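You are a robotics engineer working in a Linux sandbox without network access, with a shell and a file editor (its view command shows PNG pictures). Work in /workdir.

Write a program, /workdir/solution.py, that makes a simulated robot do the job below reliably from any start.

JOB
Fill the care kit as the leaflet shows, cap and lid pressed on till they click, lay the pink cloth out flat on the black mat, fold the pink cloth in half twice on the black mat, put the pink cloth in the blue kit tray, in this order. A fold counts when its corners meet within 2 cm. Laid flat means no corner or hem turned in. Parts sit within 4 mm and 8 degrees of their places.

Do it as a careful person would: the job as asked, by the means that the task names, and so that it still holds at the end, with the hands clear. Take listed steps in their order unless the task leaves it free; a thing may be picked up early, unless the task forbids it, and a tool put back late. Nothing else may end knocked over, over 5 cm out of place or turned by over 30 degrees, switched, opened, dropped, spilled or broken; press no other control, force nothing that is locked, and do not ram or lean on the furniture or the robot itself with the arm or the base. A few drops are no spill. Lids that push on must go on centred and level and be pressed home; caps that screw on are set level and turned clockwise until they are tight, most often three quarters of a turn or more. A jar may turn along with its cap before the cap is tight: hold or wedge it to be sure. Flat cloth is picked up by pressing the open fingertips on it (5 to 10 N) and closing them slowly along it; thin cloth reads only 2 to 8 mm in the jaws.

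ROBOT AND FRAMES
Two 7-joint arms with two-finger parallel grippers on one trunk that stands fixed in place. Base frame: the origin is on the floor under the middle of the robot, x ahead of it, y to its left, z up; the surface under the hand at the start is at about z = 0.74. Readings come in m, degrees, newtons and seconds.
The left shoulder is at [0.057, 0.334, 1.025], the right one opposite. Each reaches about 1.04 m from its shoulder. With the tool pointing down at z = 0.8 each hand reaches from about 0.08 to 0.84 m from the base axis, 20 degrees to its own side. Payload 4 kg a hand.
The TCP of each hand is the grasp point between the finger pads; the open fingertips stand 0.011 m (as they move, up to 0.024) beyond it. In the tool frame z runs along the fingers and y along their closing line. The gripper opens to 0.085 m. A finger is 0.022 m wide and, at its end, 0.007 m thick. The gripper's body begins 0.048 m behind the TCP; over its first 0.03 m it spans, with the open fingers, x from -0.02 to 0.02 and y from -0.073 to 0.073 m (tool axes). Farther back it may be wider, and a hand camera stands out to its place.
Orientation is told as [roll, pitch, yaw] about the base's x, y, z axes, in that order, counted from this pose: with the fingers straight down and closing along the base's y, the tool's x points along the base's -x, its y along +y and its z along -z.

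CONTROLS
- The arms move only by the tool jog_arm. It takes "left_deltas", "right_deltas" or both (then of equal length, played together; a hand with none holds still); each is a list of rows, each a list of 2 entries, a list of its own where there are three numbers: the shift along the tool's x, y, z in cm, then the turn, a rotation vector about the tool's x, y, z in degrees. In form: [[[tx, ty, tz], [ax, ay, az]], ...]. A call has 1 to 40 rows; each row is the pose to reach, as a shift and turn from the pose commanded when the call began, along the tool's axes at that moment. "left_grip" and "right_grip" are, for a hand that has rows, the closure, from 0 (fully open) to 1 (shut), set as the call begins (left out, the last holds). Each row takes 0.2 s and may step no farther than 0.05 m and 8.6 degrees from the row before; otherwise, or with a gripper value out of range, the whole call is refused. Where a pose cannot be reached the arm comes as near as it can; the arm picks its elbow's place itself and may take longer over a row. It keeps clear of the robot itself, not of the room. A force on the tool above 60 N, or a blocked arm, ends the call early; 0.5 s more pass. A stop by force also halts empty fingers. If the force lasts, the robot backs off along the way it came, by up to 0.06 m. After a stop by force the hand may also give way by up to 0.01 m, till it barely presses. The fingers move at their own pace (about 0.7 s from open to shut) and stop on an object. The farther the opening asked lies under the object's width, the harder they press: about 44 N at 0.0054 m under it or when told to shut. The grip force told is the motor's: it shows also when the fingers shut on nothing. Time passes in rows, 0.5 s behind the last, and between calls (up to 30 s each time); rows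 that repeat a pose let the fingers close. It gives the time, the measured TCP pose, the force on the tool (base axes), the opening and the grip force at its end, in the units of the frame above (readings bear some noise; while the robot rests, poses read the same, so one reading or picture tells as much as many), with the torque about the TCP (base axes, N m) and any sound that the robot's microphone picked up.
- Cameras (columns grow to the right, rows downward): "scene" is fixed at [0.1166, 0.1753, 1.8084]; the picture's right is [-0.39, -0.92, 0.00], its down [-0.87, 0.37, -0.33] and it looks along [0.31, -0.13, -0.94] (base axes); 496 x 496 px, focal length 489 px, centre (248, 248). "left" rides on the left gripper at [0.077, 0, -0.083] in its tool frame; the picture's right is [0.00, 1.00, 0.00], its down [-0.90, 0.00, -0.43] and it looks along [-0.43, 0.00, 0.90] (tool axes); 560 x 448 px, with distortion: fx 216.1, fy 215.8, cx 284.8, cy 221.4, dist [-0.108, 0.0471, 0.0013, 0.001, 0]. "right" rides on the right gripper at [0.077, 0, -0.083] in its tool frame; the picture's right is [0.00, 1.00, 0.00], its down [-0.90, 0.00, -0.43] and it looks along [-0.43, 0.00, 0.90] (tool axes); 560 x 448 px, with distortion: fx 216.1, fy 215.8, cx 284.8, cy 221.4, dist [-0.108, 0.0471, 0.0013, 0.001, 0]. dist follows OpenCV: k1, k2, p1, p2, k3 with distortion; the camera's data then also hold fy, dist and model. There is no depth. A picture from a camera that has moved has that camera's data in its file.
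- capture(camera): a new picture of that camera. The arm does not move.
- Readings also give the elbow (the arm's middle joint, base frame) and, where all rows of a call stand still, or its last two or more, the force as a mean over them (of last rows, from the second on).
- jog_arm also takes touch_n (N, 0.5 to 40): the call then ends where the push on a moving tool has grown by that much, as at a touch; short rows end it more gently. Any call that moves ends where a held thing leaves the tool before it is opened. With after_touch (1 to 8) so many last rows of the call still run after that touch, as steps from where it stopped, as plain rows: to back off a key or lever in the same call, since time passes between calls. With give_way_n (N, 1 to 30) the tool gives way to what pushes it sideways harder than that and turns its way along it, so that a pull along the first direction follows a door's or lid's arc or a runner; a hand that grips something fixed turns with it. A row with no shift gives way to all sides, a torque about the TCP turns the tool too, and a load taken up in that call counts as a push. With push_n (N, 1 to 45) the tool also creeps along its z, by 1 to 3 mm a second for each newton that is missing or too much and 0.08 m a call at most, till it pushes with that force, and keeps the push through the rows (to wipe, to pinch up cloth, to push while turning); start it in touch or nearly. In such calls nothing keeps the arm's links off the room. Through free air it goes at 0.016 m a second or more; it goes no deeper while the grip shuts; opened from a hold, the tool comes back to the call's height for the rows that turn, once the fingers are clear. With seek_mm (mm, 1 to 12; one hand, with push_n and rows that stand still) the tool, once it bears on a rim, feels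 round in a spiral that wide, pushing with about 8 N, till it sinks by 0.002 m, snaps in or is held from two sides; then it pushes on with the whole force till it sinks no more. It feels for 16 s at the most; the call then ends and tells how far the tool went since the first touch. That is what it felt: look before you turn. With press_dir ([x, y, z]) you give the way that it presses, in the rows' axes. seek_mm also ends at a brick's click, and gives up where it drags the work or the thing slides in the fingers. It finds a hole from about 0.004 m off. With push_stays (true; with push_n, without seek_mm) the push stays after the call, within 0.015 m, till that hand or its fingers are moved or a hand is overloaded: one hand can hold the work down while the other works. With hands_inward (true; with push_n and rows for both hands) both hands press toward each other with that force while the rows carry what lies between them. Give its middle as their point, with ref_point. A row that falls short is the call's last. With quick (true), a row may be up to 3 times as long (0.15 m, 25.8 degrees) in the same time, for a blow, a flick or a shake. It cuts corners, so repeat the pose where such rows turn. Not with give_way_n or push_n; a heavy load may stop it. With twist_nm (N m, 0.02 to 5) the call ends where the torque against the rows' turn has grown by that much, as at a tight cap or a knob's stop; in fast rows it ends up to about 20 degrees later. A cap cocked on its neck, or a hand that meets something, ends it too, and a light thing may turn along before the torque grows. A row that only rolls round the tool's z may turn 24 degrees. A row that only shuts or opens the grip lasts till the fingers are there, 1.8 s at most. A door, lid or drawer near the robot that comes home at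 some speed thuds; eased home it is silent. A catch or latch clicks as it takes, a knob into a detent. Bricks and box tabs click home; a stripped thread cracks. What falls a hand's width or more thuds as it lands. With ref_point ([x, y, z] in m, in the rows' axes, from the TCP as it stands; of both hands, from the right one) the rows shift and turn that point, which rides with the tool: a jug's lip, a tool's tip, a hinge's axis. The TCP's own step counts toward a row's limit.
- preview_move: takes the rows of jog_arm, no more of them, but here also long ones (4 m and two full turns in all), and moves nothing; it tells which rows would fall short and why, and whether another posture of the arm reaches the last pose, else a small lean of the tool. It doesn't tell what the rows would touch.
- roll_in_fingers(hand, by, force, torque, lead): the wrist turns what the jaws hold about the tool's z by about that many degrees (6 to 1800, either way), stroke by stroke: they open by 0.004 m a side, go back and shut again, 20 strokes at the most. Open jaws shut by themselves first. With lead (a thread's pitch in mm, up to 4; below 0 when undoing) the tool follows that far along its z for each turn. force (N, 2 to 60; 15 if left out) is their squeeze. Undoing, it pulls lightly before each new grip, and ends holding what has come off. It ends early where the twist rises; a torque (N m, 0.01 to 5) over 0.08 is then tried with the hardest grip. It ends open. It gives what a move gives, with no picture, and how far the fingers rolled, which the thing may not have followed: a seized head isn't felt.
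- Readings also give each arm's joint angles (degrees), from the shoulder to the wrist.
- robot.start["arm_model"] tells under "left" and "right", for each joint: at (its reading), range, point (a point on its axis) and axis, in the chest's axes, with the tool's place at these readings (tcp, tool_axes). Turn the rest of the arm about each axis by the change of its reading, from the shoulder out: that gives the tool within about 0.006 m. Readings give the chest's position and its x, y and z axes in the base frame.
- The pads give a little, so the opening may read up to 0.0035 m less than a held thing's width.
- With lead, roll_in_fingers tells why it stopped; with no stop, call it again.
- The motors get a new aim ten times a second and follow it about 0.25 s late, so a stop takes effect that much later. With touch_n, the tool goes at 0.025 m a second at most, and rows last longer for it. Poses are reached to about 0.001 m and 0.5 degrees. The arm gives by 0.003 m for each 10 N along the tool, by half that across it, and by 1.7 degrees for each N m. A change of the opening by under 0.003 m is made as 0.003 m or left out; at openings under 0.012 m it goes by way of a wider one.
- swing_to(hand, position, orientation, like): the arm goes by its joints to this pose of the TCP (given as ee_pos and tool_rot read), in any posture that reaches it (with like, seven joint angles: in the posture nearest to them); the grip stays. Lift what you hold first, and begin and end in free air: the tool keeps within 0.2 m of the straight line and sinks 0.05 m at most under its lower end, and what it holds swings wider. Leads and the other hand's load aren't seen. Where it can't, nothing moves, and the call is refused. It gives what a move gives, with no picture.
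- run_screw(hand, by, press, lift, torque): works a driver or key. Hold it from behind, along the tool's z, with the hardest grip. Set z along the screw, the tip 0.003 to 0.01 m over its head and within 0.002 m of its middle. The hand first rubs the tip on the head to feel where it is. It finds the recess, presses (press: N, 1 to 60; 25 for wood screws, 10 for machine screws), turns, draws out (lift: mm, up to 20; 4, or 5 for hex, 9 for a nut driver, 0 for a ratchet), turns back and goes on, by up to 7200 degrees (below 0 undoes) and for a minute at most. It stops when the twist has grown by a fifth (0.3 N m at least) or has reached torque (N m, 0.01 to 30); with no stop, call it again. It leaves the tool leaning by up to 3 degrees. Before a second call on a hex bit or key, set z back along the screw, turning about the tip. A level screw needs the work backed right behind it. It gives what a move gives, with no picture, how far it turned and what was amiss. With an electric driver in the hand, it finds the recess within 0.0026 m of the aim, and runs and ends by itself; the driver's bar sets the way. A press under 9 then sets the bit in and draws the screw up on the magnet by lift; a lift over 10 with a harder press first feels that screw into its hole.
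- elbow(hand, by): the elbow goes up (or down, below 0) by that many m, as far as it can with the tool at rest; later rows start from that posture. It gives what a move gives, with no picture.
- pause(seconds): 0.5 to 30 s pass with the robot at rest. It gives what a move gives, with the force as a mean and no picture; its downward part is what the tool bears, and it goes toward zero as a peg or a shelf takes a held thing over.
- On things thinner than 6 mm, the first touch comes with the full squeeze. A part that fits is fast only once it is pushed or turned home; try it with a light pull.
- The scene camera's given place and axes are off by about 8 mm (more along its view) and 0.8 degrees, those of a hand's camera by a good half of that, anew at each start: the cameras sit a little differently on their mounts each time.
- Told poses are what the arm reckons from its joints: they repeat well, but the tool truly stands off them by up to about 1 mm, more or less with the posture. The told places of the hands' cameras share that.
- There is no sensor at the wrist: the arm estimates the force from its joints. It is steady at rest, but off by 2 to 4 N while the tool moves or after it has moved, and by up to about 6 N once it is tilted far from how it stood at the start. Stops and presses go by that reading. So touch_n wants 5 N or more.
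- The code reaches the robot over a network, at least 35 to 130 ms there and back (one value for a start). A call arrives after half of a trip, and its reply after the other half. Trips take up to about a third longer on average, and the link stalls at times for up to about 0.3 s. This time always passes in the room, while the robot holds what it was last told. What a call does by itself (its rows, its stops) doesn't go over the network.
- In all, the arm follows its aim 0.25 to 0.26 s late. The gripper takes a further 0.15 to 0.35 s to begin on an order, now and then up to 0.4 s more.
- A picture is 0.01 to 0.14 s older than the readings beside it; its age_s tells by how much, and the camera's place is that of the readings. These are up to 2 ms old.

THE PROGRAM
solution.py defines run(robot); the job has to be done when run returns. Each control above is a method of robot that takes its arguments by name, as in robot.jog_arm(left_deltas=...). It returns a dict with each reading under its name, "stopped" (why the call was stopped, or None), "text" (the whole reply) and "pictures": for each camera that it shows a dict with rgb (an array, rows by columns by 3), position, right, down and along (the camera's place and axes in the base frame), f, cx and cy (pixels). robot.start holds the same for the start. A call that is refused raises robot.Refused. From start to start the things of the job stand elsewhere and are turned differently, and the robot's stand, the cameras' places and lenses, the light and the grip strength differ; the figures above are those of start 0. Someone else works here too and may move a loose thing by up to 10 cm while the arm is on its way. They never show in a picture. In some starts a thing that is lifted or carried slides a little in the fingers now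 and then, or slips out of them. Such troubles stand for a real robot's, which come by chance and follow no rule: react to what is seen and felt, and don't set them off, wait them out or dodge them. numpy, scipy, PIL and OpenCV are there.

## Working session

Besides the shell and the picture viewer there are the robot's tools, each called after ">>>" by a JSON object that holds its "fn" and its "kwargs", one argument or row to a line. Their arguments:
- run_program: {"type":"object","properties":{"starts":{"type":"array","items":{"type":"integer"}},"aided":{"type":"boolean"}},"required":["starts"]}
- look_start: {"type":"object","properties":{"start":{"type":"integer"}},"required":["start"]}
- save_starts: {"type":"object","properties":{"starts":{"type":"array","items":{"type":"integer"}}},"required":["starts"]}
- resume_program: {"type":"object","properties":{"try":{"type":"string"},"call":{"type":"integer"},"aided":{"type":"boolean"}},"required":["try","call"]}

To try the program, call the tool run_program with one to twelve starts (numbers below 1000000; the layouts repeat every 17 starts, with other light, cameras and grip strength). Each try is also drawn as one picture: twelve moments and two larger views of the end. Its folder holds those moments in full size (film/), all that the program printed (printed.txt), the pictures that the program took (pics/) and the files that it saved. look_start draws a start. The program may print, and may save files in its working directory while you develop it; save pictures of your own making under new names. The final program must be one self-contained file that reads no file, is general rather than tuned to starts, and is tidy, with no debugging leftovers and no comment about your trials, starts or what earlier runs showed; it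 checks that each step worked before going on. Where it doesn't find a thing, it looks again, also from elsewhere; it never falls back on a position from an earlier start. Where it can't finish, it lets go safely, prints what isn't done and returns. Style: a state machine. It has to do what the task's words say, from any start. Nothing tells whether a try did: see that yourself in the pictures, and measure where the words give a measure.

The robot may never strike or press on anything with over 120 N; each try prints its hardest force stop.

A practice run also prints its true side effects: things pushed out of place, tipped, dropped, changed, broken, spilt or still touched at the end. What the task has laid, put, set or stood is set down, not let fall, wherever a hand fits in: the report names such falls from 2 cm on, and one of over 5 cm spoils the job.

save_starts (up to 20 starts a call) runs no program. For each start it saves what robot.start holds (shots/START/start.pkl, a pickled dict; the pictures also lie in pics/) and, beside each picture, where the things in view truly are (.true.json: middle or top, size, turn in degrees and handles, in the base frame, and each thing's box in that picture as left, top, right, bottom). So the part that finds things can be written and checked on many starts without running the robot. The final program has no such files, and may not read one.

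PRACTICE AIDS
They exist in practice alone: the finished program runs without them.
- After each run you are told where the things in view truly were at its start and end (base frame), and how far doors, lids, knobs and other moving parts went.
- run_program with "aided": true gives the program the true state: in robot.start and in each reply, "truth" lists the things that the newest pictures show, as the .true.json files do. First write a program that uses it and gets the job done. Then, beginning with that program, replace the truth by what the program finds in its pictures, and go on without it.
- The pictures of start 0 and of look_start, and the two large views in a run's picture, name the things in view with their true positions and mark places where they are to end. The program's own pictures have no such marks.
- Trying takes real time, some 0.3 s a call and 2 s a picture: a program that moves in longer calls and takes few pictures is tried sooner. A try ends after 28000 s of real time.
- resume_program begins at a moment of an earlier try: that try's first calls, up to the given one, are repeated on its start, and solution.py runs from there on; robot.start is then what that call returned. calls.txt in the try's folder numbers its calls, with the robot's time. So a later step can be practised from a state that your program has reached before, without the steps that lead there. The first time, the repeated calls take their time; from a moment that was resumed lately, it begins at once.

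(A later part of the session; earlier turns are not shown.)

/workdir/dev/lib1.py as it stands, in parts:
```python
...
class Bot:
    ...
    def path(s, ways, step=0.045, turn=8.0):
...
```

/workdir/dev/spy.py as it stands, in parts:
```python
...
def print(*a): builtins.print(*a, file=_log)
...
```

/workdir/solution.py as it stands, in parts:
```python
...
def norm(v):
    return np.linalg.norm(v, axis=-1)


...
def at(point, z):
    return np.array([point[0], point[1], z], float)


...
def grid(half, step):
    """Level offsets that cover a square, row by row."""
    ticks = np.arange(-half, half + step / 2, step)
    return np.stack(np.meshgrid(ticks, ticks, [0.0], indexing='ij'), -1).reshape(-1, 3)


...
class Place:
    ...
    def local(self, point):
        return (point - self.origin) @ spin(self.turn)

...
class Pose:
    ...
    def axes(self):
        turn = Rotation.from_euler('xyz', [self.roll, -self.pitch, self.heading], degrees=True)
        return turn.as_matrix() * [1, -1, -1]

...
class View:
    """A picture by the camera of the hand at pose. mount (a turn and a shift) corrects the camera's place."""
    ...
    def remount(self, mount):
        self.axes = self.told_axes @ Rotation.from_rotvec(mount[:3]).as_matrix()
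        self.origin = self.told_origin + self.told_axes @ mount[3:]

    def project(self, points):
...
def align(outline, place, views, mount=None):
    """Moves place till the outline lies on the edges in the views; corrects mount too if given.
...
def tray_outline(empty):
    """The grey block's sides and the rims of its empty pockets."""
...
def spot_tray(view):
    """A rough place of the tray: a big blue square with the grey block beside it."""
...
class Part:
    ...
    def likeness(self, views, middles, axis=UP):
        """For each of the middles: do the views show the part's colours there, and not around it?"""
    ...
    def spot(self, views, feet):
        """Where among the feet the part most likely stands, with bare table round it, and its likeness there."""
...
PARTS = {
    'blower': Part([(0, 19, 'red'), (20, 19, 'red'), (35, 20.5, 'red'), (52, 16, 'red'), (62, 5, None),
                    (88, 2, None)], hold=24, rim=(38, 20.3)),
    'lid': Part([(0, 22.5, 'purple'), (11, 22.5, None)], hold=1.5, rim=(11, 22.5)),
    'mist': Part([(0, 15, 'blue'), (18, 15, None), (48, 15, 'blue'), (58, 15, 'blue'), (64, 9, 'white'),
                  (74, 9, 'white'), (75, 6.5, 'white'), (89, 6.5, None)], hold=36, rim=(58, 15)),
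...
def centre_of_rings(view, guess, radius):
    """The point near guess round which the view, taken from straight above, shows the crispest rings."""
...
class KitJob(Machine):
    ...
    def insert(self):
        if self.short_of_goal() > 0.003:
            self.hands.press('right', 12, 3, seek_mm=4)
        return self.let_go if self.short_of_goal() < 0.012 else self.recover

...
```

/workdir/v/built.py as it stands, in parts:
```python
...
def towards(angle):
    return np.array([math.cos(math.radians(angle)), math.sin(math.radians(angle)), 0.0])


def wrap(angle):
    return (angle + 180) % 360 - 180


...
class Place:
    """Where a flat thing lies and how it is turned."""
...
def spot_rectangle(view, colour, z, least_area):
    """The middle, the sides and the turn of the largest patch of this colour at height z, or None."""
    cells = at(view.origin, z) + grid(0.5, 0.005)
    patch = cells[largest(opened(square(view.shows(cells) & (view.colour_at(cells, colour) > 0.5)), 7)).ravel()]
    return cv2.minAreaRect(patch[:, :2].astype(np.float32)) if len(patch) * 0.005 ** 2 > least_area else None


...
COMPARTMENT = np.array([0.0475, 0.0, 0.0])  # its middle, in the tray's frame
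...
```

View /tmp/fail.png

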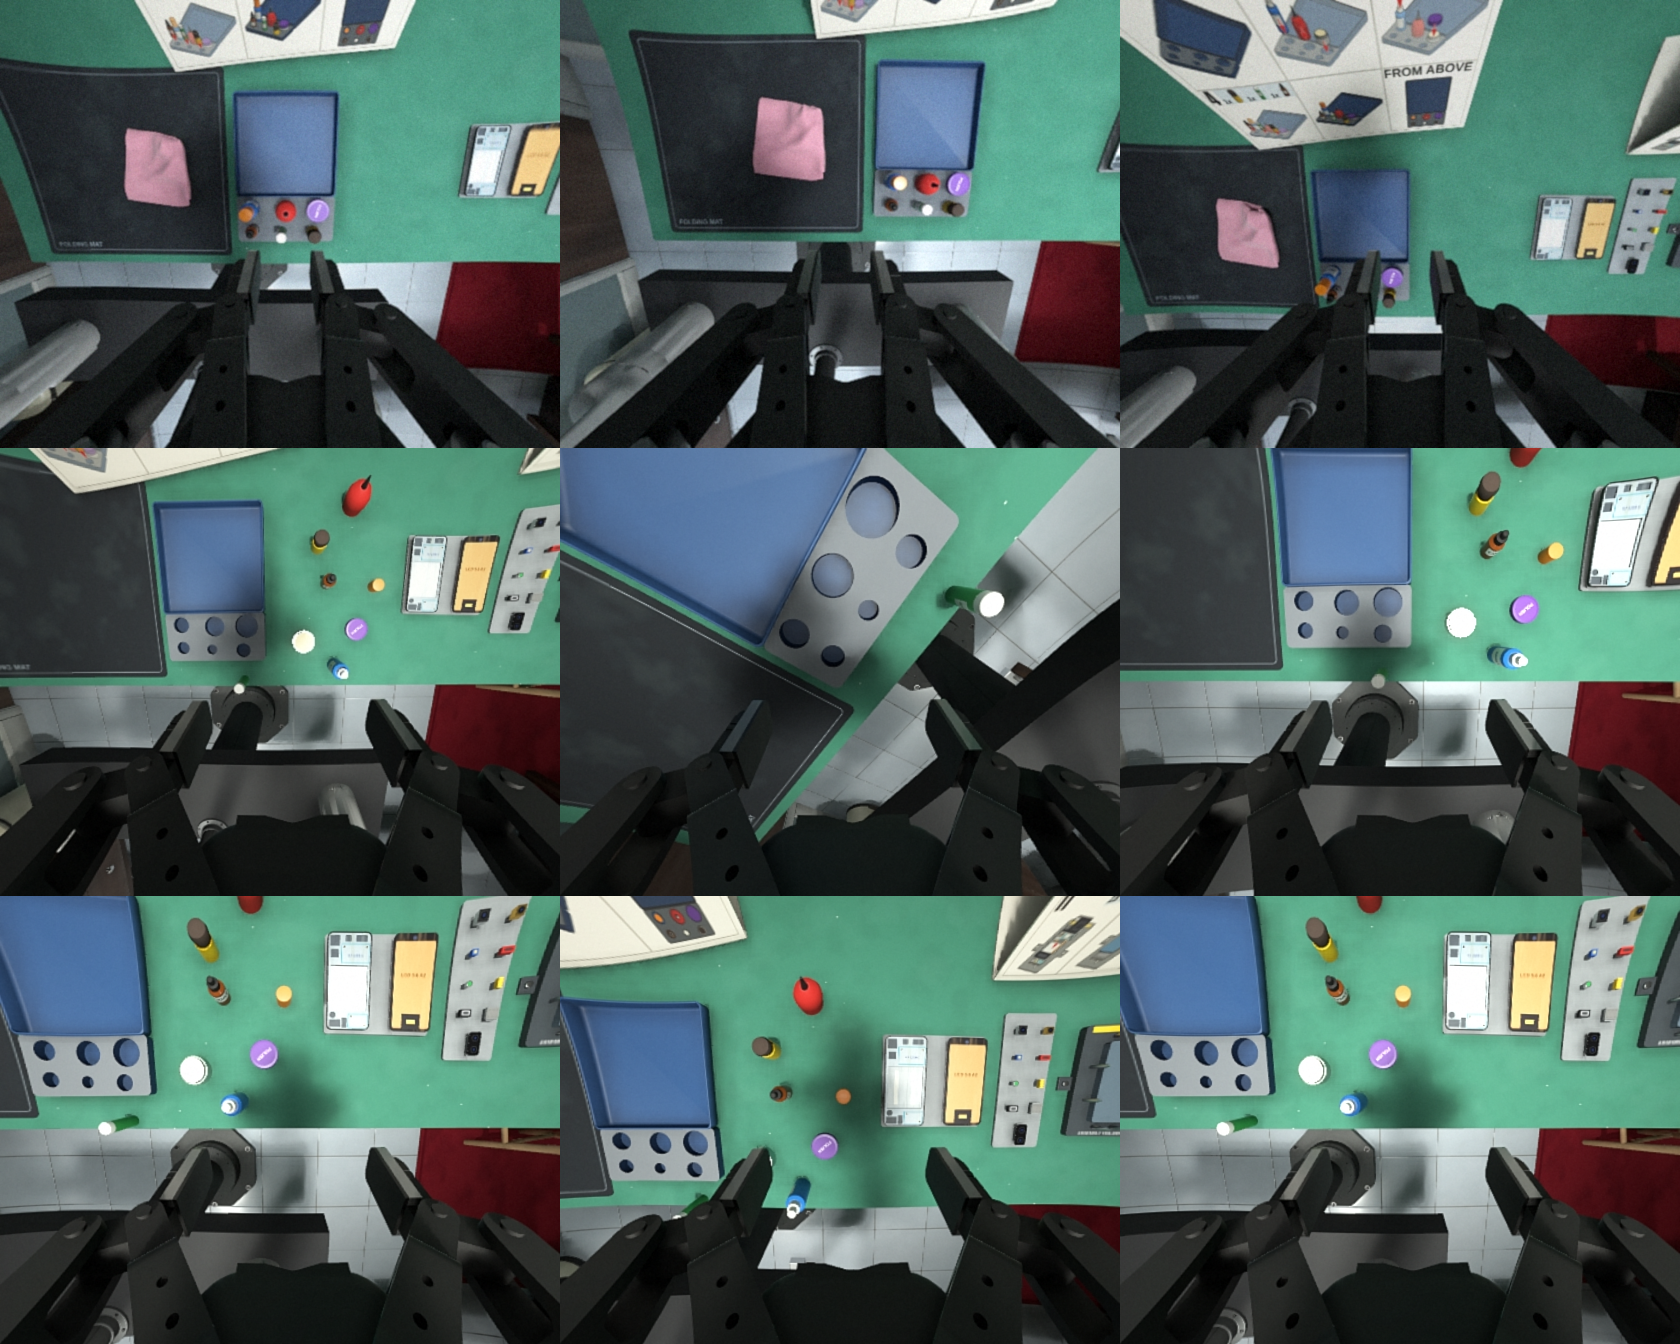

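```bash
cd /workdir; grep -n "^class View" -A75 solution.py; grep -n "^def align" -A50 solution.py; grep -n "^def tray_outline" -A22 solution.py; grep -n "^def spot_rectangle" -A25 solution.py; sed -n 508,560p solution.py; grep -n "^PARTS" -A16 solution.py; grep -n "def look(" -A12 solution.py;  cat runs/098_start183/pics/027_right.json; ls dev | head -80
```

```text
317:class View:
318-    """A picture by the camera of the hand at pose. mount (a turn and a shift) corrects the camera's place."""
319-
320-    def __init__(self, picture, pose, opening, mount):
321-        self.rgb = picture['rgb'].astype(np.float32)
322-        self.told_origin = pose.point + pose.axes @ CAMERA_ON_TOOL
323-        self.told_axes = Rotation.from_matrix(
324-            np.array([picture['right'], picture['down'], picture['along']]).T).as_matrix()
325-        self.focal = np.array([picture['f'], picture.get('fy', picture['f'])])
326-        self.centre = np.array([picture['cx'], picture['cy']]) - 0.5
327-        self.dist = np.array(picture.get('dist', np.zeros(5)), float)
328-        self.remount(mount)
329-        self.colours = sort_colours(self.rgb)
330-        hidden = np.pad(np.zeros(np.subtract(self.rgb.shape[:2], 2), np.uint8), 1, constant_values=1)
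331-        for piece in hand_pieces(opening)[:8]:
332-            pixels = self.project(pose.point + piece @ pose.axes.T)
333-            cv2.fillConvexPoly(hidden, cv2.convexHull(pixels.astype(np.int32)), 1)
334-        self.free = cv2.dilate(hidden, np.ones((9, 9))) == 0
335-
336-    def remount(self, mount):
337-        self.axes = self.told_axes @ Rotation.from_rotvec(mount[:3]).as_matrix()
338-        self.origin = self.told_origin + self.told_axes @ mount[3:]
339-
340-    def project(self, points):
341-        local = (points - self.origin) @ self.axes
342-        depth = np.maximum(local[..., 2], 1e-3)
343-        x, y = local[..., 0] / depth, local[..., 1] / depth
344-        k1, k2, p1, p2, k3 = self.dist
345-        r2 = np.minimum(x * x + y * y, 6.0)
346-        gain = 1 + r2 * (k1 + r2 * (k2 + r2 * k3))
347-        bent = np.stack([x * gain + 2 * p1 * x * y + p2 * (r2 + 2 * x * x),
348-                         y * gain + 2 * p2 * x * y + p1 * (r2 + 2 * y * y)], -1)
349-        return bent * self.focal + self.centre
350-
351-    def pixels(self, points):
352-        u, v = np.moveaxis(np.rint(self.project(points).clip(-1, 1e4)).astype(int), -1, 0)
353-        return v.clip(0, self.rgb.shape[0] - 1), u.clip(0, self.rgb.shape[1] - 1)
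354-
355-    def shows(self, points):
356-        return self.free[self.pixels(points)]
357-
358-    def sample(self, image, points):
359-        pixels = np.moveaxis(self.project(points)[..., ::-1], -1, 0)
360-        return map_coordinates(image, pixels, order=1, mode='nearest')
361-
362-    def colour_at(self, points, colour):
363-        """How well the points fit a colour, given by its name or by one number for each point."""
364-        return self.colours[(*self.pixels(points), COLOURS.index(colour) if isinstance(colour, str) else colour)]
365-
366-    def edges(self, image, points, normals, span):
367-        """For each point: how far along its normal the image rises most steeply, and by how much."""
368-        step = 0.0002
369-        offsets = np.arange(-span - 0.002, span + 0.002, step)
370-        profile = self.sample(image, points[:, None] + offsets[:, None] * normals[:, None])
371-        slope = gaussian_filter1d(profile, 3.0, axis=1, order=1, mode='nearest')
372-        peak = slope[:, 10:-10].argmax(1) + 10
373-        before, top, after = (slope[np.arange(len(points)), peak + k] for k in (-1, 0, 1))
374-        fine = np.clip(0.5 * (before - after) / np.minimum(before - 2 * top + after, -1e-9), -1, 1)
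375-        clear = (top >= before) & (top >= after) & self.shows(points)
376-        return offsets[peak] + step * fine, top * clear
377-
378-
379-def opened(mask, size):
380-    """The mask without what is thinner than size."""
381-    return cv2.morphologyEx(mask.astype(np.uint8), cv2.MORPH_OPEN, np.ones((size, size))) > 0
382-
383-
384-def largest(mask):
385-    """The mask's largest connected patch."""
386-    count, labels, stats, _ = cv2.connectedComponentsWithStats(mask.astype(np.uint8))
387-    return labels == 1 + stats[1:, cv2.CC_STAT_AREA].argmax() if count > 1 else mask
388-
389-
390-def spot_rectangle(view, colour, z, least_area):
391-    """The middle, the sides and the turn of the largest patch of this colour at height z, or None."""
392-    cells = at(view.origin, z) + grid(0.5, 0.005)
416:def align(outline, place, views, mount=None):
417-    """Moves place till the outline lies on the edges in the views; corrects mount too if given.
418-
419-    Returns the place, the mount and the share of the outline in view that found its edge.
420-    """
421-    def placed(x):
422-        return Place(at(x[:2], place.origin[2]), math.degrees(x[2]))
423-
424-    def misfits(x):
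425-        moved = placed(x).world(outline.points)
426-        found = [] if mount is None else [x[3:6] / 0.03, x[6:] / 0.02]
427-        for view, (keep, pixels, across) in zip(views, seen):
428-            if mount is not None:
429-                view.remount(x[3:])
430-            found.append(((view.project(moved[keep]) - pixels) * across).sum(1))
431-        return np.concatenate(found)
432-
433-    x = np.r_[place.origin[:2], math.radians(place.turn), [] if mount is None else mount]
434-    for span in (0.014, 0.008, 0.004, 0.002, 0.002):
435-        points, normals = placed(x).world(outline.points), outline.normals @ spin(placed(x).turn).T
436-        seen = []
437-        for view in views:
438-            offsets, strength = view.edges(view.rgb @ outline.shade, points, normals, span)
439-            keep = strength > 0.35
440-            edge = (points + offsets[:, None] * normals)[keep]
441-            pixels = view.project(edge)
442-            tangent = unit(view.project(edge + 0.001 * np.cross(UP, normals[keep])) - pixels)
443-            seen.append((keep, pixels, tangent[:, ::-1] * [1, -1]))
444-        if sum(keep.sum() for keep, _, _ in seen) < 30:
445-            return place, mount, 0.0
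446-        x = least_squares(misfits, x, loss='cauchy', f_scale=150 * span, x_scale=0.001).x
447-    good = (np.abs(misfits(x)) < 0.8).sum() / sum(view.shows(points).sum() for view in views)
448-    return placed(x), x[3:], good
449-
450-
451-# ---------------------------------------------------------------------------- the kit
452-
453-TRAY_FLOOR = TABLE + 0.004
454-BLOCK_TOP = TABLE + 0.020
455-TRAY_RIM = TABLE + 0.024
456-TRAY_HALF = np.array([0.1475, 0.1])
457-COMPARTMENT = np.array([0.0475, 0.0, 0.0])  # its middle, in the tray's frame
458-POCKETS = {  # x and y in the tray's frame, radius
459-    'tin': (-0.0783, -0.0637, 0.0225), 'blower': (-0.0783, 0.0001, 0.0197),
460-    'mist': (-0.0743, 0.0678, 0.0155), 'brush': (-0.1262, -0.0558, 0.0140),
461-    'swab': (-0.1243, 0.0081, 0.0100), 'dropper': (-0.1202, 0.0678, 0.0124)}
462-GREY_SHADE = np.array([1.0, 0.0, -0.65])  # high on the grey block, low on all that borders on it
463-
464-
465-def tray_outline(empty):
466-    """The grey block's sides and the rims of its empty pockets."""
465:def tray_outline(empty):
466-    """The grey block's sides and the rims of its empty pockets."""
467-    points, normals = rectangle((-0.1475, -0.1), (-0.0525, 0.1), BLOCK_TOP - TABLE)
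468-    points, normals = [points], [-normals]
469-    for x, y, radius in (POCKETS[name] for name in empty):
470-        points.append([x, y, BLOCK_TOP - TABLE] + radius * ring(36))
471-        normals.append(ring(36))
472-    return Outline(np.vstack(points), np.vstack(normals), GREY_SHADE)
473-
474-
475-def spot_tray(view):
476-    """A rough place of the tray: a big blue square with the grey block beside it."""
477-    blue = spot_rectangle(view, 'tray', TRAY_RIM - 0.004, 0.02)
478-    if blue is None:
479-        return None
480-    middle, _, turn = blue
481-    places = [Place(at(middle, TABLE) - COMPARTMENT[0] * towards(a), wrap(a)) for a in turn + np.arange(4) * 90]
482-    block = [-0.1, 0, BLOCK_TOP - TABLE] + grid(0.04, 0.01) * [1, 2, 0]
483-    return max(places, key=lambda place: view.colour_at(place.world(block), 'grey').mean()
484-               - view.colour_at(place.world(block), 'dark').mean())
485-
486-
487-class Part:
390:def spot_rectangle(view, colour, z, least_area):
391-    """The middle, the sides and the turn of the largest patch of this colour at height z, or None."""
392-    cells = at(view.origin, z) + grid(0.5, 0.005)
393-    patch = cells[largest(opened(square(view.shows(cells) & (view.colour_at(cells, colour) > 0.5)), 7)).ravel()]
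394-    return cv2.minAreaRect(patch[:, :2].astype(np.float32)) if len(patch) * 0.005 ** 2 > least_area else None
395-
396-
397-@dataclass(frozen=True, eq=False)
398-class Outline:
399-    """Points on a thing's edges, in its own frame; the normals lead to where shade(rgb) is higher."""
400-    points: np.ndarray
401-    normals: np.ndarray
402-    shade: np.ndarray
403-
404-
405-def rectangle(low, high, z):
406-    """Points on a rectangle's sides, clear of its corners, and their outward normals."""
407-    points, normals = [], []
408-    for along, across in ((0, 1), (1, 0)):
409-        for side, sign in ((low, -1), (high, 1)):
410-            for t in np.linspace(low[along] + 0.015, high[along] - 0.015, 24):
411-                points.append(np.eye(3)[along] * t + np.eye(3)[across] * side[across] + UP * z)
412-                normals.append(np.eye(3)[across] * sign)
413-    return np.array(points), np.array(normals)
414-
415-
        z = self.height / 2 + up * math.sin(slant) + depth * math.cos(slant)
        out = np.hypot(side, depth * math.sin(slant) - up * math.cos(slant))
        solid = out < np.interp(z, self.heights, self.radii, left=-1, right=-1)
        z, depth = (np.take_along_axis(a, solid.argmax(-1)[..., None], -1)[..., 0] for a in (z, depth))
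        colours = np.where(solid.any(-1), self.bands[np.searchsorted(self.heights, z) - 1], -1)
        gap, nearest = distance_transform_edt(colours < 0, return_indices=True)
        colours, depth = colours[tuple(nearest)], depth[tuple(nearest)]
        weights = np.zeros(gap.shape)
        for colour in set(self.bands) - {-1}:
            on, around = (colours == colour) & (gap == 0), (colours == colour) & (gap < 2.5) & ~solid.any(-1)
            weights += math.sqrt(on.sum()) * (on / max(on.sum(), 1) - 0.9 * around / max(around.sum(), 1))
        pixels = np.stack([side[..., 0], up[..., 0], depth], -1).reshape(-1, 3)
        return pixels, colours.ravel(), weights.ravel() / max(weights[weights > 0].sum(), 1e-9)

    def likeness(self, views, middles, axis=UP):
        """For each of the middles: do the views show the part's colours there, and not around it?"""
        total, seen = np.zeros(len(middles)), np.zeros(len(middles))
        for view in views:
            sight = unit(view.origin - middles)
            side = unit(np.cross(axis, sight) + 1e-9)
            slant = np.rint(np.arccos(np.clip(sight @ axis, -1, 1)) / math.pi * self.SLANTS).astype(int)
            points = middles[:, None] + self.pixels[slant] @ np.stack([side, np.cross(sight, side), sight], 1)
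            weights = self.weights[slant]
            whole = (np.abs(weights) * view.shows(points)).sum(1) > 0.9 * np.abs(weights).sum(1)
            total += whole * (weights * view.colour_at(points, self.colours[slant])).sum(1)
            seen += whole
        return total / np.maximum(seen, 1)

    def sharpen(self, views, middles, axis=UP):
        """The likeliest of the middles, made more exact, and its likeness."""
        for finer in (grid(0.004, 0.002), grid(0.0014, 0.0007), np.zeros((1, 3))):
            likeness = self.likeness(views, middles, axis)
            middles = middles[likeness.argmax()] + finer
        return middles[0], likeness.max()

    def spot(self, views, feet):
        """Where among the feet the part most likely stands, with bare table round it, and its likeness there."""
        hint, seen = np.zeros(len(feet)), np.zeros(len(feet))
        for view, k in itertools.product(views, np.flatnonzero(self.bands >= 0)):
            band = feet + UP * self.heights[k:k + 2].mean()
            hint += view.colour_at(band, self.bands[k]) * view.shows(band) * (1 if self.bands[k] > DARK else 0.3)
            seen += view.shows(band)
        hint /= np.maximum(seen, 1)
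        likely = hint >= hint.max() / 4
        feet, hint = feet[likely], hint[likely]
        round_it = feet[:, None] + ring(12) * (self.radius + 0.006)
        bare = np.max([view.colour_at(round_it, 'table') * view.shows(round_it) for view in views], 0).mean(1)
        best = (hint * ramp(bare, 0.3, 0.7)).argsort()[-250:]
        middle, likeness = self.sharpen(views, feet[best[bare[best] >= min(0.5, bare[best].max())]] + UP * self.height / 2)
        return middle - UP * self.height / 2, likeness


DARK = COLOURS.index('dark')
561:PARTS = {
562-    'blower': Part([(0, 19, 'red'), (20, 19, 'red'), (35, 20.5, 'red'), (52, 16, 'red'), (62, 5, None),
563-                    (88, 2, None)], hold=24, rim=(38, 20.3)),
564-    'lid': Part([(0, 22.5, 'purple'), (11, 22.5, None)], hold=1.5, rim=(11, 22.5)),
565-    'mist': Part([(0, 15, 'blue'), (18, 15, None), (48, 15, 'blue'), (58, 15, 'blue'), (64, 9, 'white'),
566-                  (74, 9, 'white'), (75, 6.5, 'white'), (89, 6.5, None)], hold=36, rim=(58, 15)),
567-    'tin': Part([(0, 22, None), (23, 22, None), (24, 20, 'white'), (30, 20, None)], hold=17.5, rim=(30, 20)),
568-    'brush': Part([(0, 13.5, 'yellow'), (35, 13.5, 'yellow'), (36, 11, 'dark'), (53, 14, 'dark'),
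569-                   (60, 12, None)], hold=20, rim=(54, 14)),
570-    'swab': Part([(0, 9.5, 'green'), (20, 9.5, None), (44, 9.5, 'green'), (56, 9.5, 'white'),
571-                  (66, 9.5, None)], hold=36, rim=(66, 9.5)),
572-    'dropper': Part([(0, 12, 'brown'), (12, 12, None), (34, 12, 'brown'), (40, 12, 'brown'), (46, 7.5, 'dark'),
573-                     (56, 7.5, 'dark'), (57, 4.5, 'dark'), (68, 4.5, None)], hold=22, rim=(40, 12)),
574-    'cap': Part([(0, 11.5, 'brown'), (27, 11, 'orange'), (28, 11, None)], hold=8, rim=(28, 11))}
575-
576-
577-def centre_of_rings(view, guess, radius):
214:    def look(self, hand):
215-        picture = self.robot.capture(camera=hand)['pictures'][hand]
216-        return View(picture, self.measured(hand), self.opening(hand), self.mounts[hand])
217-
218-    def heard_click(self):
219-        return any(word in self.reading['text'].partition('heard')[2] for word in ('snap', 'click'))
220-
221-    def play(self, paths, opening=None, **options):
222-        """Runs a list of poses for each hand, one a row. Returns why it stopped early, or None."""
223-        for first in range(0, len(next(iter(paths.values()))), 40):
224-            call = {}
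225-            for hand, path in paths.items():
226-                now = self.pose[hand]
{"position": [0.7355, -0.1895, 1.0993], "right": [0.0039, -1.0, 0.0024], "down": [-0.9867, -0.0034, 0.1626], "along": [-0.1626, -0.003, -0.9867], "f": 216.1, "cx": 284.8, "cy": 221.4, "fy": 215.8, "dist": [-0.108, 0.0471, 0.0013, 0.001, 0], "model": "radial", "age_s": 0.024}band.py
base3.py
base5.py
base8.py
c3.py
counter
counter2
e11.py
e12.py
e13.py
e14.py
e15.py
e16.py
e17.py
e18.py
e19.py
e20.py
e21.py
e22.py
e23.py
e24.py
e25.py
e26.py
e27.py
e28.py
e29.py
e30.py
e31.py
e32.py
e33.py
e34.py
e35.py
e36.py
e37.py
e38.py
e39.py
e40.py
e41.py
e42.py
e43.py
evalspot.py
exp1.py
exp10.py
exp2.py
exp3.py
exp4.py
exp5.py
exp6.py
exp7.py
exp8.py
exp9.py
f2.py
fake.py
fin.py
inhand.py
last.py
ld.py
ld2.py
ld3.py
ld4.py
lg.py
lib0.py
lib1.py
look1.py
mk.sh
mm.py
mo.py
mont.py
nokit.py
off.py
old_built.py
p2.py
p3.py
p4.py
p5.py
plan
res.py
rows.py
seg.sh
show.sh
```

```bash
cd /workdir; grep -n "^def sort_colours" -A32 solution.py; grep -n "^COLOURS" -A3 solution.py; grep -n "^class Pose" -A14 solution.py; sed -n 1125,1175p solution.py; cat dev/evalspot.py | head -30; grep -n "tin" runs/098_start183/*.txt | head -5; ls runs/098_start183
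cat > /tmp/v.py <<'E'
import sys,json,glob,numpy as np,importlib
sys.path.insert(0,'/workdir')
from PIL import Image
import solution as S
class P: pass
def load(f,S=S,opening=0.085,mount=np.zeros(6)):
    d=json.load(open(f[:-3]+'json')); d['rgb']=np.array(Image.open(f).convert('RGB'))
    A=np.array([d['right'],d['down'],d['along']]).T
    C=np.array([[0,1,0],[-0.9026,0,-0.4305],[-0.4305,0,0.9026]]).T
    p=P(); p.axes=A@C.T; p.point=np.array(d['position'])-p.axes@S.CAMERA_ON_TOOL
    return S.View(d,p,opening,mount)
if __name__=='__main__':
    for n in (571,573,575,578):
        v=load('/workdir/runs/098_start180/pics/%d_right.png'%n,opening=0.03)
        r=S.spot_tray(v); print(n,r)
        if r: print('   ',S.align(S.tray_outline([]),r,[v]))
    fs=sorted(glob.glob('/workdir/runs/098_start183/pics/*_right.png'))
    vs=[load(f) for f in fs[1:20]]
    r=S.spot_tray(vs[0]); print(r); t,_,sh=S.align(S.tray_outline(S.POCKETS),r,[vs[0]]); print(t,sh)
    feet=t.origin+[0.08,-0.15,0]+S.grid(0.36,0.004)
    feet=feet[(np.abs(t.local(feet)[:,:2])>S.TRAY_HALF+0.005).any(1)]
    print(fs[6:12])
    for name,part in S.PARTS.items():
        foot,l=part.spot(vs[5:11],feet); print(name,foot,l,[round(float(part.likeness([v],np.array([foot+S.UP*part.height/2]))[0]),2) for v in vs[5:13]])
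        if l>0.35: feet=feet[S.norm(feet-foot)>part.radius+0.006]
E
timeout 100 python3 /tmp/v.py
```

```text
297:def sort_colours(rgb):
298-    """How well each pixel fits each of COLOURS, with the green table as the white balance."""
299-    red, green, blue = np.moveaxis(rgb, -1, 0)
300-    table = rgb[(green > 1.4 * red) & (green > 0.98 * blue) & (green > 50)]
301-    gain = TABLE_COLOUR / np.median(table, 0) if len(table) > 500 else 1.0
302-    balanced = (cv2.GaussianBlur(rgb, (0, 0), 0.6) * gain / 255).astype(np.float32)
303-    hue, sat, value = np.moveaxis(cv2.cvtColor(balanced, cv2.COLOR_RGB2HSV), -1, 0)
304-
305-    def tint(middle, half, least):
306-        return ramp(np.abs(wrap(hue - middle)), half + 8, half) * ramp(sat, least - 0.12, least)
307-
308-    pale = ramp(sat, 0.36, 0.24)
309-    glare = np.maximum(tint(42, 20, 0.2), pale) * ramp(value, 0.55, 0.7)
310-    return np.stack([
311-        tint(161, 7, 0.33), tint(217, 10, 0.36), pale * ramp(value, 0.22, 0.32),
312-        pale * ramp(value, 0.36, 0.52), np.maximum(ramp(value, 0.2, 0.13), pale * ramp(value, 0.5, 0.4)),
313-        tint(0, 9, 0.55), np.maximum(tint(33, 14, 0.3) * ramp(value, 0.4, 0.55), glare), tint(27, 15, 0.42),
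314-        tint(60, 12, 0.5), tint(134, 11, 0.5), tint(212, 10, 0.62), tint(270, 15, 0.28)], -1)
315-
316-
317-class View:
318-    """A picture by the camera of the hand at pose. mount (a turn and a shift) corrects the camera's place."""
319-
320-    def __init__(self, picture, pose, opening, mount):
321-        self.rgb = picture['rgb'].astype(np.float32)
322-        self.told_origin = pose.point + pose.axes @ CAMERA_ON_TOOL
323-        self.told_axes = Rotation.from_matrix(
324-            np.array([picture['right'], picture['down'], picture['along']]).T).as_matrix()
325-        self.focal = np.array([picture['f'], picture.get('fy', picture['f'])])
326-        self.centre = np.array([picture['cx'], picture['cy']]) - 0.5
327-        self.dist = np.array(picture.get('dist', np.zeros(5)), float)
328-        self.remount(mount)
329-        self.colours = sort_colours(self.rgb)
293:COLOURS = ('table', 'tray', 'grey', 'white', 'dark', 'red', 'orange', 'brown', 'yellow', 'green',
294-           'blue', 'purple')
295-
296-
127:class Pose:
128-    """A hand's grasp point. Its camera stands out toward heading and the fingers close across that;
129-    pitch leans the fingers toward the heading, roll to the left of it."""
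130-    point: np.ndarray
131-    heading: float = 0.0
132-    pitch: float = 0.0
133-    roll: float = 0.0
134-
135-    @property
136-    def angles(self):
137-        return np.array([self.heading, self.pitch, self.roll])
138-
139-    @property
140-    def axes(self):
141-        turn = Rotation.from_euler('xyz', [self.roll, -self.pitch, self.heading], degrees=True)

    def press_on(self):
        for force, search in ((20, {}), (30, {}), (25, {'seek_mm': 3})):
            if not self.hands.heard_click():
                self.hands.press('right', force, 6, **search)
        if not self.hands.heard_click():
            return self.recover
        self.clicked.add(self.held.name)
        return self.let_go

    def let_go(self):
        self.hands.set_opening(PARTS[self.held.name].width + 0.008, 'right')
        self.held = None
        self.hands.move(right=self.hands.pose['right'].at_least(OVER_PARTS + 0.035))
        return self.check

    def check(self):
        """Does the part sit in its place? A cap or lid that lies there without having clicked is taken again."""
        name = self.missing()[0]
        seat = self.seat_of(name)
        foot = self.measure(name, seat, self.hands.pose['right'], [self.hands.look('right')])
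        if foot is None or norm(foot - seat) > 0.003:
            return self.survey
        if name in CLOSURES and name not in self.clicked:
            self.loose[name] = foot + UP * 0.002
        else:
            self.seated[name] = self.tray.local(seat)
        return self.pick

    def recover(self):
        """Sets a part that is still held back where it stood, lets go and lifts the hand clear."""
        if self.held and self.grips(self.held.name):
            _, taken, hanging = self.held
            self.hands.move(right=[pose.at_least(OVER_PARTS + hanging) for pose in (self.hands.pose['right'], taken)])
            self.hands.feel('right', taken.shifted(-UP * 0.004))
        self.held = None
        self.hands.set_opening(min(FULL_OPENING, self.hands.opening('right') + 0.015), 'right')
        self.hands.move(right=self.hands.pose['right'].at_least(OVER_PARTS + 0.035))
        return self.survey


@dataclass(frozen=True)
class Grip:
    """A way to pinch cloth: the open fingertips press on it and gather a ridge as they close."""
    opening: float
    outside: float  # how far beyond the given point the outer finger starts
    roll: float  # lowers the outer finger to the mat while the inner one stands on the cloth
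    follow: float  # 0.5 keeps the inner finger in its place while they close, 0 their middle


RIDGE = Grip(0.047, 0.0235, 0.0, 0.0)  # astride a line to fold along
exec(open('/workdir/dev/off.py').read())
import re
def surveys():
    for d in sorted(glob.glob('/workdir/runs/0[3-9][1-9]_start*')):
        if not os.path.exists(d+'/log.txt'): continue
        log=open(d+'/log.txt').read()
        m=re.search(r'STATE survey.*?(?=STATE)',log,re.S)
        if not m: continue
        ns=[int(x) for x in re.findall(r'#(\d+) capture',m.group(0))]
        caps=[cap(d[14:],n) for n in ns]
        if not caps or not caps[0][1]: continue
        T={k:t for c in caps for k,t in c[1].items()}
        yield d[14:],[c[0] for c in caps],T
if __name__=='__main__':
  for d,views,T in surveys():
    tray=Place(at(T['blue kit tray']['centre'],TABLE))
    feet = tray.origin + [0.08, -0.15, 0] + grid(0.36, 0.004)
    feet = feet[(np.abs(tray.local(feet)[:, :2]) > TRAY_HALF + 0.005).any(1)]
    out=[]
    for name,part in PARTS.items():
        c=at(T[NAMES[name]]['centre'],TABLE)
        f,l=part.spot(views,feet)
        f2,l2=part.spot(views,feet[norm(feet-c)>part.radius+.008])
        who=min(NAMES,key=lambda n:norm(at(T[NAMES[n]]['centre'],TABLE)-f2)); who=who[:2] if norm(at(T[NAMES[who]]['centre'],TABLE)-f2)<.025 else '--'
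        out.append(f"{name[:3]} {l:.2f}{'!' if norm(f-c)>.005 else ' '}/{l2:.2f}{who}")
    print(d[4:],' '.join(out))
runs/098_start183/printed.txt:1:Gave up, as it took too many tries to put the tin in its place. Not done: put the tin in its place; put the blower in its place; put the mist in its place; put the lid in its place; put the cap in its place; put the brush in its place; put the swab in its place; put the dropper in its place; lay the cloth flat; fold it in half; fold it in half again; put it in the tray
calls.txt
film
film.png
pics
printed.txt
solution.py
571 Place(origin=array([ 0.56599997, -0.21110001,  0.74      ]), turn=np.float64(-180.0))
    (Place(origin=array([ 0.56718889, -0.2057958 ,  0.74      ]), turn=-179.81897871835426), array([], dtype=float64), np.float64(0.3020833333333333))
573 Place(origin=array([ 0.56679998, -0.20779999,  0.74      ]), turn=np.float64(-180.0))
    (Place(origin=array([ 0.56679998, -0.20779999,  0.74      ]), turn=np.float64(-180.0)), None, 0.0)
575 Place(origin=array([ 0.56739996, -0.2103    ,  0.74      ]), turn=np.float64(-180.0))
    (Place(origin=array([ 0.56739996, -0.2103    ,  0.74      ]), turn=np.float64(-180.0)), None, 0.0)
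578 Place(origin=array([ 0.56739996, -0.21269998,  0.74      ]), turn=np.float64(-180.0))
    (Place(origin=array([ 0.56674434, -0.20738107,  0.74      ]), turn=-179.92693665165956), array([], dtype=float64), np.float64(0.3020833333333333))
Place(origin=array([ 0.67770003, -0.0608    ,  0.74      ]), turn=np.float64(-180.0))
Place(origin=array([ 0.67946083, -0.05374684,  0.74      ]), turn=-180.6430711899045) 0.14224137931034483
['/workdir/runs/098_start183/pics/020_right.png', '/workdir/runs/098_start183/pics/022_right.png', '/workdir/runs/098_start183/pics/025_right.png', '/workdir/runs/098_start183/pics/027_right.png', '/workdir/runs/098_start183/pics/029_right.png', '/workdir/runs/098_start183/pics/032_right.png']
blower [ 0.73006083 -0.32704684  0.74      ] 0.8352048865030256 [0.0, 0.0, 0.84, 0.79, 0.88, 0.83, 0.0, 0.0]
lid [ 0.49676083 -0.34574684  0.74      ] 0.7720471833534336 [0.0, 0.74, 0.0, 0.0, 0.78, 0.8, 0.74, 0.8]
mist [ 0.42076083 -0.30574684  0.74      ] 0.6211629049095426 [0.0, 0.6, 0.0, 0.0, 0.0, 0.64, 0.61, 0.35]
tin [ 0.47286083 -0.23904684  0.74      ] 0.8777234756185025 [0.0, 0.88, 0.85, 0.9, 0.0, 0.0, 0.6, 0.56]
brush [ 0.65606083 -0.26374684  0.74      ] 0.7200546864761526 [0.0, 0.8, 0.63, 0.68, 0.0, 0.78, 0.8, 0.0]
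swab [ 0.39406083 -0.11574684  0.74      ] 0.28600429864406784 [0.15, 0.22, 0.49, 0.0, 0.0, 0.0, 0.36, 0.41]
dropper [ 0.58816083 -0.28174684  0.74      ] 0.6132857393961128 [0.0, 0.62, 0.61, 0.6, 0.61, 0.62, 0.58, 0.0]
cap [ 0.58216083 -0.37844684  0.74      ] 0.7847042756840027 [0.0, 0.72, 0.71, 0.0, 0.8, 0.9, 0.6, 0.0]
```

```bash
cd /workdir; grep -n "^def centre_of_rings" -A28 solution.py; sed -n 1,60p runs/098_start183/calls.txt | cut -c1-150 | sed -n 32,42p
cat > /tmp/v2.py <<'E'
import sys; sys.path.insert(0,'/tmp')
from v import *
fs=sorted(glob.glob('/workdir/runs/098_start183/pics/*_right.png'))
vs=[load(f) for f in fs[1:14]]
tray=None
for v in vs[:2]:
    r=S.spot_tray(v); t,_,sh=S.align(S.tray_outline(S.POCKETS),r,[v]); print(t,sh)
t,m,sh=S.align(S.tray_outline(S.POCKETS),t,vs[1:6],np.zeros(6)); print(t,m,sh)
for v in vs: v.remount(m)
feet=t.origin+[0.08,-0.15,0]+S.grid(0.36,0.004)
feet=feet[(np.abs(t.local(feet)[:,:2])>S.TRAY_HALF+0.005).any(1)]
L={}
for name,part in S.PARTS.items():
    foot,l=part.spot(vs[6:12],feet); print(name,foot,l); L[name]=foot
    if l>0.35: feet=feet[S.norm(feet-foot)>part.radius+0.006]
p=S.PARTS['tin']; v=vs[12]; foot=L['tin']; print(fs[13], v.origin)
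f2=S.at(S.centre_of_rings(v,foot+S.UP*p.rim_height,p.rim_radius),foot[2]); print(f2, p.likeness([v],np.array([f2,foot])+S.UP*p.height/2), v.project(foot+S.UP*p.height))
u,w=np.rint(v.project(foot+S.UP*p.height)).astype(int); print(v.rgb[w,u], dict(zip(S.COLOURS,v.colours[w,u].round(2))))
im=Image.new('RGB',(1120,448)); im.paste(Image.open(fs[13]),(0,0)); im.paste(Image.fromarray((v.colours[...,3]*255).astype('uint8')),(560,0)); im.save('/tmp/tin.png')
E
timeout 100 python3 /tmp/v2.py
```

```text
577:def centre_of_rings(view, guess, radius):
578-    """The point near guess round which the view, taken from straight above, shows the crispest rings."""
579-    offsets = np.arange(radius - 0.004, radius + 0.0025, 0.0004)[:, None, None] * ring(40)
580-    for steps in (grid(0.004, 0.0008), grid(0.0008, 0.0002), grid(0.0002, 0.00005)):
581-        centres = guess + steps
582-        rings = np.stack([view.sample(view.rgb[..., k], centres[:, None, None] + offsets) for k in range(3)], -1)
583-        slope = np.diff(np.sqrt(rings + 5), axis=1)
584-        slope /= np.sqrt(np.sqrt((slope ** 2).sum((1, 3), keepdims=True)) + 0.3)
585-        guess = centres[(slope.mean(2) ** 2).sum((1, 2)).argmax()]
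586-    return guess
587-
588-
589-def clearance(points, tray, standing):
590-    """How far the points stay from the tray and from the standing parts, a list of (part, foot)."""
591-    local = tray.local(points)
592-    beside = (np.abs(local[:, :2]) - TRAY_HALF).max(1)
593-    above = points[:, 2] - np.where(local[:, 0] > -0.056, TRAY_RIM, BLOCK_TOP)
594-    gaps = [np.maximum(beside, above * 8).min()]
595-    for part, foot in standing:
596-        offset = points - foot
597-        widest = np.maximum.accumulate(part.radii[::-1])[::-1]
598-        beside = norm(offset[:, :2]) - np.interp(offset[:, 2], part.heights, widest)
599-        gaps.append(np.maximum(beside, offset[:, 2] - part.height).min())
600-    return min(gaps)
601-
602-
603-def unseen_share(points, tray, views):
604-    """The share of the points where something unknown may stand: no view has seen the table or the tray
605-    through them. Toward the table's near edge the views see the floor instead, so those do not count."""
32 54.5 s jog_arm
33 54.6 s capture
34 56.6 s jog_arm
35 56.6 s capture
36 58.6 s jog_arm
37 58.7 s capture
38 60.5 s jog_arm
39 60.5 s capture
40 62.4 s jog_arm
41 62.4 s capture
42 67.5 s jog_arm
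Place(origin=array([ 0.67946083, -0.05374684,  0.74      ]), turn=-180.6430711899045) 0.14224137931034483
Place(origin=array([ 0.58175392, -0.05838155,  0.74      ]), turn=0.22235852570539705) 1.0
Place(origin=array([ 0.57550492, -0.0494746 ,  0.74      ]), turn=5.185177086352592) [-0.00237513  0.03902658 -0.07837642 -0.00355999  0.00599285  0.00091374] 0.9974226804123711
blower [ 0.73950492 -0.3261746   0.74      ] 0.3871186536219348
lid [ 0.48880492 -0.3628746   0.74      ] 0.37852616519746796
mist [ 0.40550492 -0.3234746   0.74      ] 0.2584044938310553
tin [ 0.46950492 -0.2561746   0.74      ] 0.4814069036686015
brush [0.39280492 0.0411254  0.74      ] 0.21831248740059594
swab [ 0.36350492 -0.1294746   0.74      ] 0.2422866936026226
dropper [ 0.80490492 -0.1507746   0.74      ] 0.2499131167929374
cap [ 0.36750492 -0.3154746   0.74      ] 0.18040012159474036
/workdir/runs/098_start183/pics/037_right.png [ 0.46317821 -0.24833184  0.95927101]
[ 0.46640492 -0.2545746   0.74      ] [0.06563268 0.09774332] [294.78476351 112.55634885]
[38. 67. 54.] {'table': np.float32(1.0), 'tray': np.float32(0.0), 'grey': np.float32(0.0), 'white': np.float32(0.0), 'dark': np.float32(0.0), 'red': np.float32(0.0), 'orange': np.float32(0.0), 'brown': np.float32(0.0), 'yellow': np.float32(0.0), 'green': np.float32(0.0), 'blue': np.float32(0.0), 'purple': np.float32(0.0)}
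```

View /tmp/tin.png

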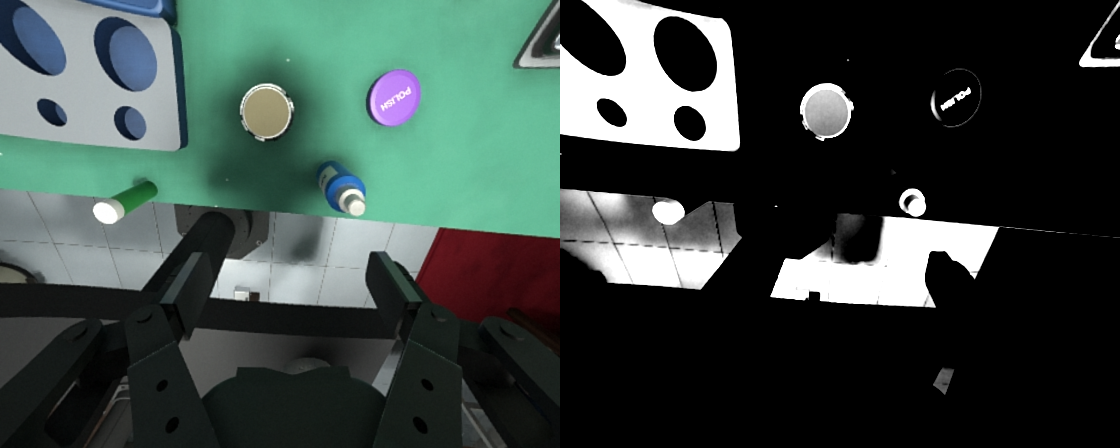

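```bash
cd /workdir; cat > /tmp/v3.py <<'E'
import sys; sys.path.insert(0,'/tmp')
from v import *
from multiprocessing import Pool
def fits(v,empty):
    blue=S.spot_rectangle(v,'tray',S.TRAY_RIM-0.004,0.02)
    if blue is None: return []
    m,_,turn=blue
    return [S.align(S.tray_outline(empty),S.Place(S.at(m,S.TABLE)-S.COMPARTMENT[0]*S.towards(a),S.wrap(a)),[v]) for a in turn+np.arange(4)*90]
fmt=lambda F:' '.join('%d:%.2f'%(f[0].turn,f[2]) for f in sorted(F,key=lambda f:-f[2]))
def one(n):
    fs=sorted(glob.glob('/workdir/runs/098_start%d/pics/*_right.png'%n),key=lambda f:int(f.split('/')[-1].split('_')[0]))
    vs=[load(f) for f in fs[1:7]]
    F=fits(vs[0],S.POCKETS); t=max(F,key=lambda f:f[2])[0]
    use=[vs[0]]+(vs[2:6] if n==183 else vs[1:5])
    t2,m,sh=S.align(S.tray_outline(S.POCKETS),t,use,np.zeros(6))
    o='%d first[%s] old %d | tray %s %.1f rot %s sh %.2f'%(n,fmt(F),S.spot_tray(load(fs[1])).turn,t2.origin[:2].round(3),t2.turn,np.degrees(m[:3]).round(1),sh)
    if n==183:
        sv=[load(f,mount=m) for f in fs[7:14]]
        feet=t2.origin+[0.08,-0.15,0]+S.grid(0.36,0.004); feet=feet[(np.abs(t2.local(feet)[:,:2])>S.TRAY_HALF+0.005).any(1)]
        for name,part in S.PARTS.items():
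            foot,l=part.spot(sv[:6],feet); o+='\n    %s %s %.2f'%(name,foot.round(3),l)
            if l>0.35: feet=feet[S.norm(feet-foot)>part.radius+0.006]
            if name=='tin':
                f2=S.at(S.centre_of_rings(sv[6],foot+S.UP*part.rim_height,part.rim_radius),foot[2]); o+=' measure %.2f'%part.likeness([sv[6]],np.array([f2])+S.UP*part.height/2)[0]
    else:
        for f in fs[-5:]:
            v=load(f,opening=0.04,mount=m)
            if v.origin[2]>1.15 and v.origin[1]<0.0: o+='\n    %s [%s]'%(f[-13:-10],fmt(fits(v,[])))
    return o
with Pool(6) as p: print('\n'.join(p.map(one,range(180,192))))
E
OMP_NUM_THREADS=1 timeout 90 python3 /tmp/v3.py; grep -ln "def spot_tray\|def find_tray" src/*.py
```

```text
180 first[0:0.89 89:0.13 -187:0.12 -90:0.00] old 0 | tray [ 0.473 -0.21 ] 0.2 rot [-0.3 -0.1 -0.3] sh 0.98
    571 [0:0.69 -179:0.31 90:0.00 -90:0.00]
    573 [0:0.93 90:0.00 -180:0.00 -90:0.00]
    575 [0:0.72 90:0.00 -180:0.00 -90:0.00]
    578 [0:0.78 -179:0.26 90:0.00 -90:0.00]
181 first[0:0.83 -180:0.12 90:0.11 -90:0.00] old 0 | tray [ 0.525 -0.061] -0.0 rot [-0.  -0.2  0.3] sh 1.00
    341 [0:0.78 90:0.00 -180:0.00 -90:0.00]
182 first[0:0.77 -179:0.15 88:0.11 -90:0.00] old 0 | tray [ 0.475 -0.11 ] 0.1 rot [ 0.1 -0.2 -0.2] sh 0.99
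    368 [0:0.65 90:0.00 -180:0.00 -90:0.00]
183 first[0:0.98 -180:0.14 90:0.00 -90:0.00] old -180 | tray [ 0.576 -0.058] -0.1 rot [-0.2 -0.   0.2] sh 1.00
    blower [ 0.724 -0.325  0.74 ] 0.85
    lid [ 0.491 -0.345  0.74 ] 0.77
    mist [ 0.415 -0.302  0.74 ] 0.61
    tin [ 0.466 -0.234  0.74 ] 0.76 measure 0.70
    brush [ 0.65  -0.261  0.74 ] 0.76
    swab [ 0.383 -0.109  0.74 ] 0.55
    dropper [ 0.581 -0.28   0.74 ] 0.61
    cap [ 0.576 -0.376  0.74 ] 0.75
184 first[0:0.96 95:0.11 -180:0.00 -90:0.00] old 0 | tray [ 0.572 -0.159] 0.1 rot [-0.1  0.5  0. ] sh 0.99
    461 [0:0.88 90:0.00 -180:0.00 -90:0.00]
185 first[0:0.79 90:0.00 -180:0.00 -90:0.00] old 0 | tray [ 0.576 -0.21 ] 0.0 rot [ 0.3  0.1 -0.2] sh 0.98
    501 [0:0.84 -178:0.22 90:0.00 -90:0.00]
186 first[0:0.62 90:0.11 -179:0.11 -90:0.00] old 0 | tray [ 0.425 -0.26 ] 0.1 rot [0.2 0.  0.1] sh 0.98
    546 [0:0.76 90:0.00 -180:0.00 -90:0.00]
187 first[0:0.97 -181:0.12 89:0.12 -90:0.00] old 0 | tray [ 0.473 -0.059] -0.0 rot [ 0.3 -0.2 -0.4] sh 1.00
    702 [0:0.69 90:0.00 -180:0.00 -90:0.00]
    704 [0:0.80 90:0.00 -180:0.00 -90:0.00]
188 first[0:0.82 -179:0.10 89:0.08 -90:0.00] old 0 | tray [ 0.576 -0.258] 0.3 rot [-0.   0.4 -0. ] sh 0.98
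    654 [0:0.69 90:0.00 -180:0.00 -90:0.00]
    671 [0:0.76 90:0.00 -180:0.00 -90:0.00]
189 first[0:0.95 90:0.13 -179:0.11 -90:0.00] old 0 | tray [ 0.476 -0.111] 0.1 rot [-0.2  0.2  0.1] sh 0.99
    448 [0:0.85 90:0.00 -180:0.00 -90:0.00]
190 first[0:0.95 89:0.09 -180:0.00 -90:0.00] old 0 | tray [ 0.575 -0.061] -0.2 rot [ 0.3  0.6 -0. ] sh 0.98
    348 [0:0.72 90:0.00 -180:0.00 -90:0.00]
    366 [0:0.80 90:0.00 -180:0.00 -90:0.00]
191 first[0:0.95 -178:0.09 90:0.00 -90:0.00] old 0 | tray [ 0.425 -0.159] 0.2 rot [-0.1 -0.4 -0.1] sh 0.99
    509 [0:0.76 90:0.00 -180:0.00 -90:0.00]
    526 [0:0.78 90:0.00 -180:0.00 -90:0.00]
src/30_kitsee.py
src/50_job.py
```

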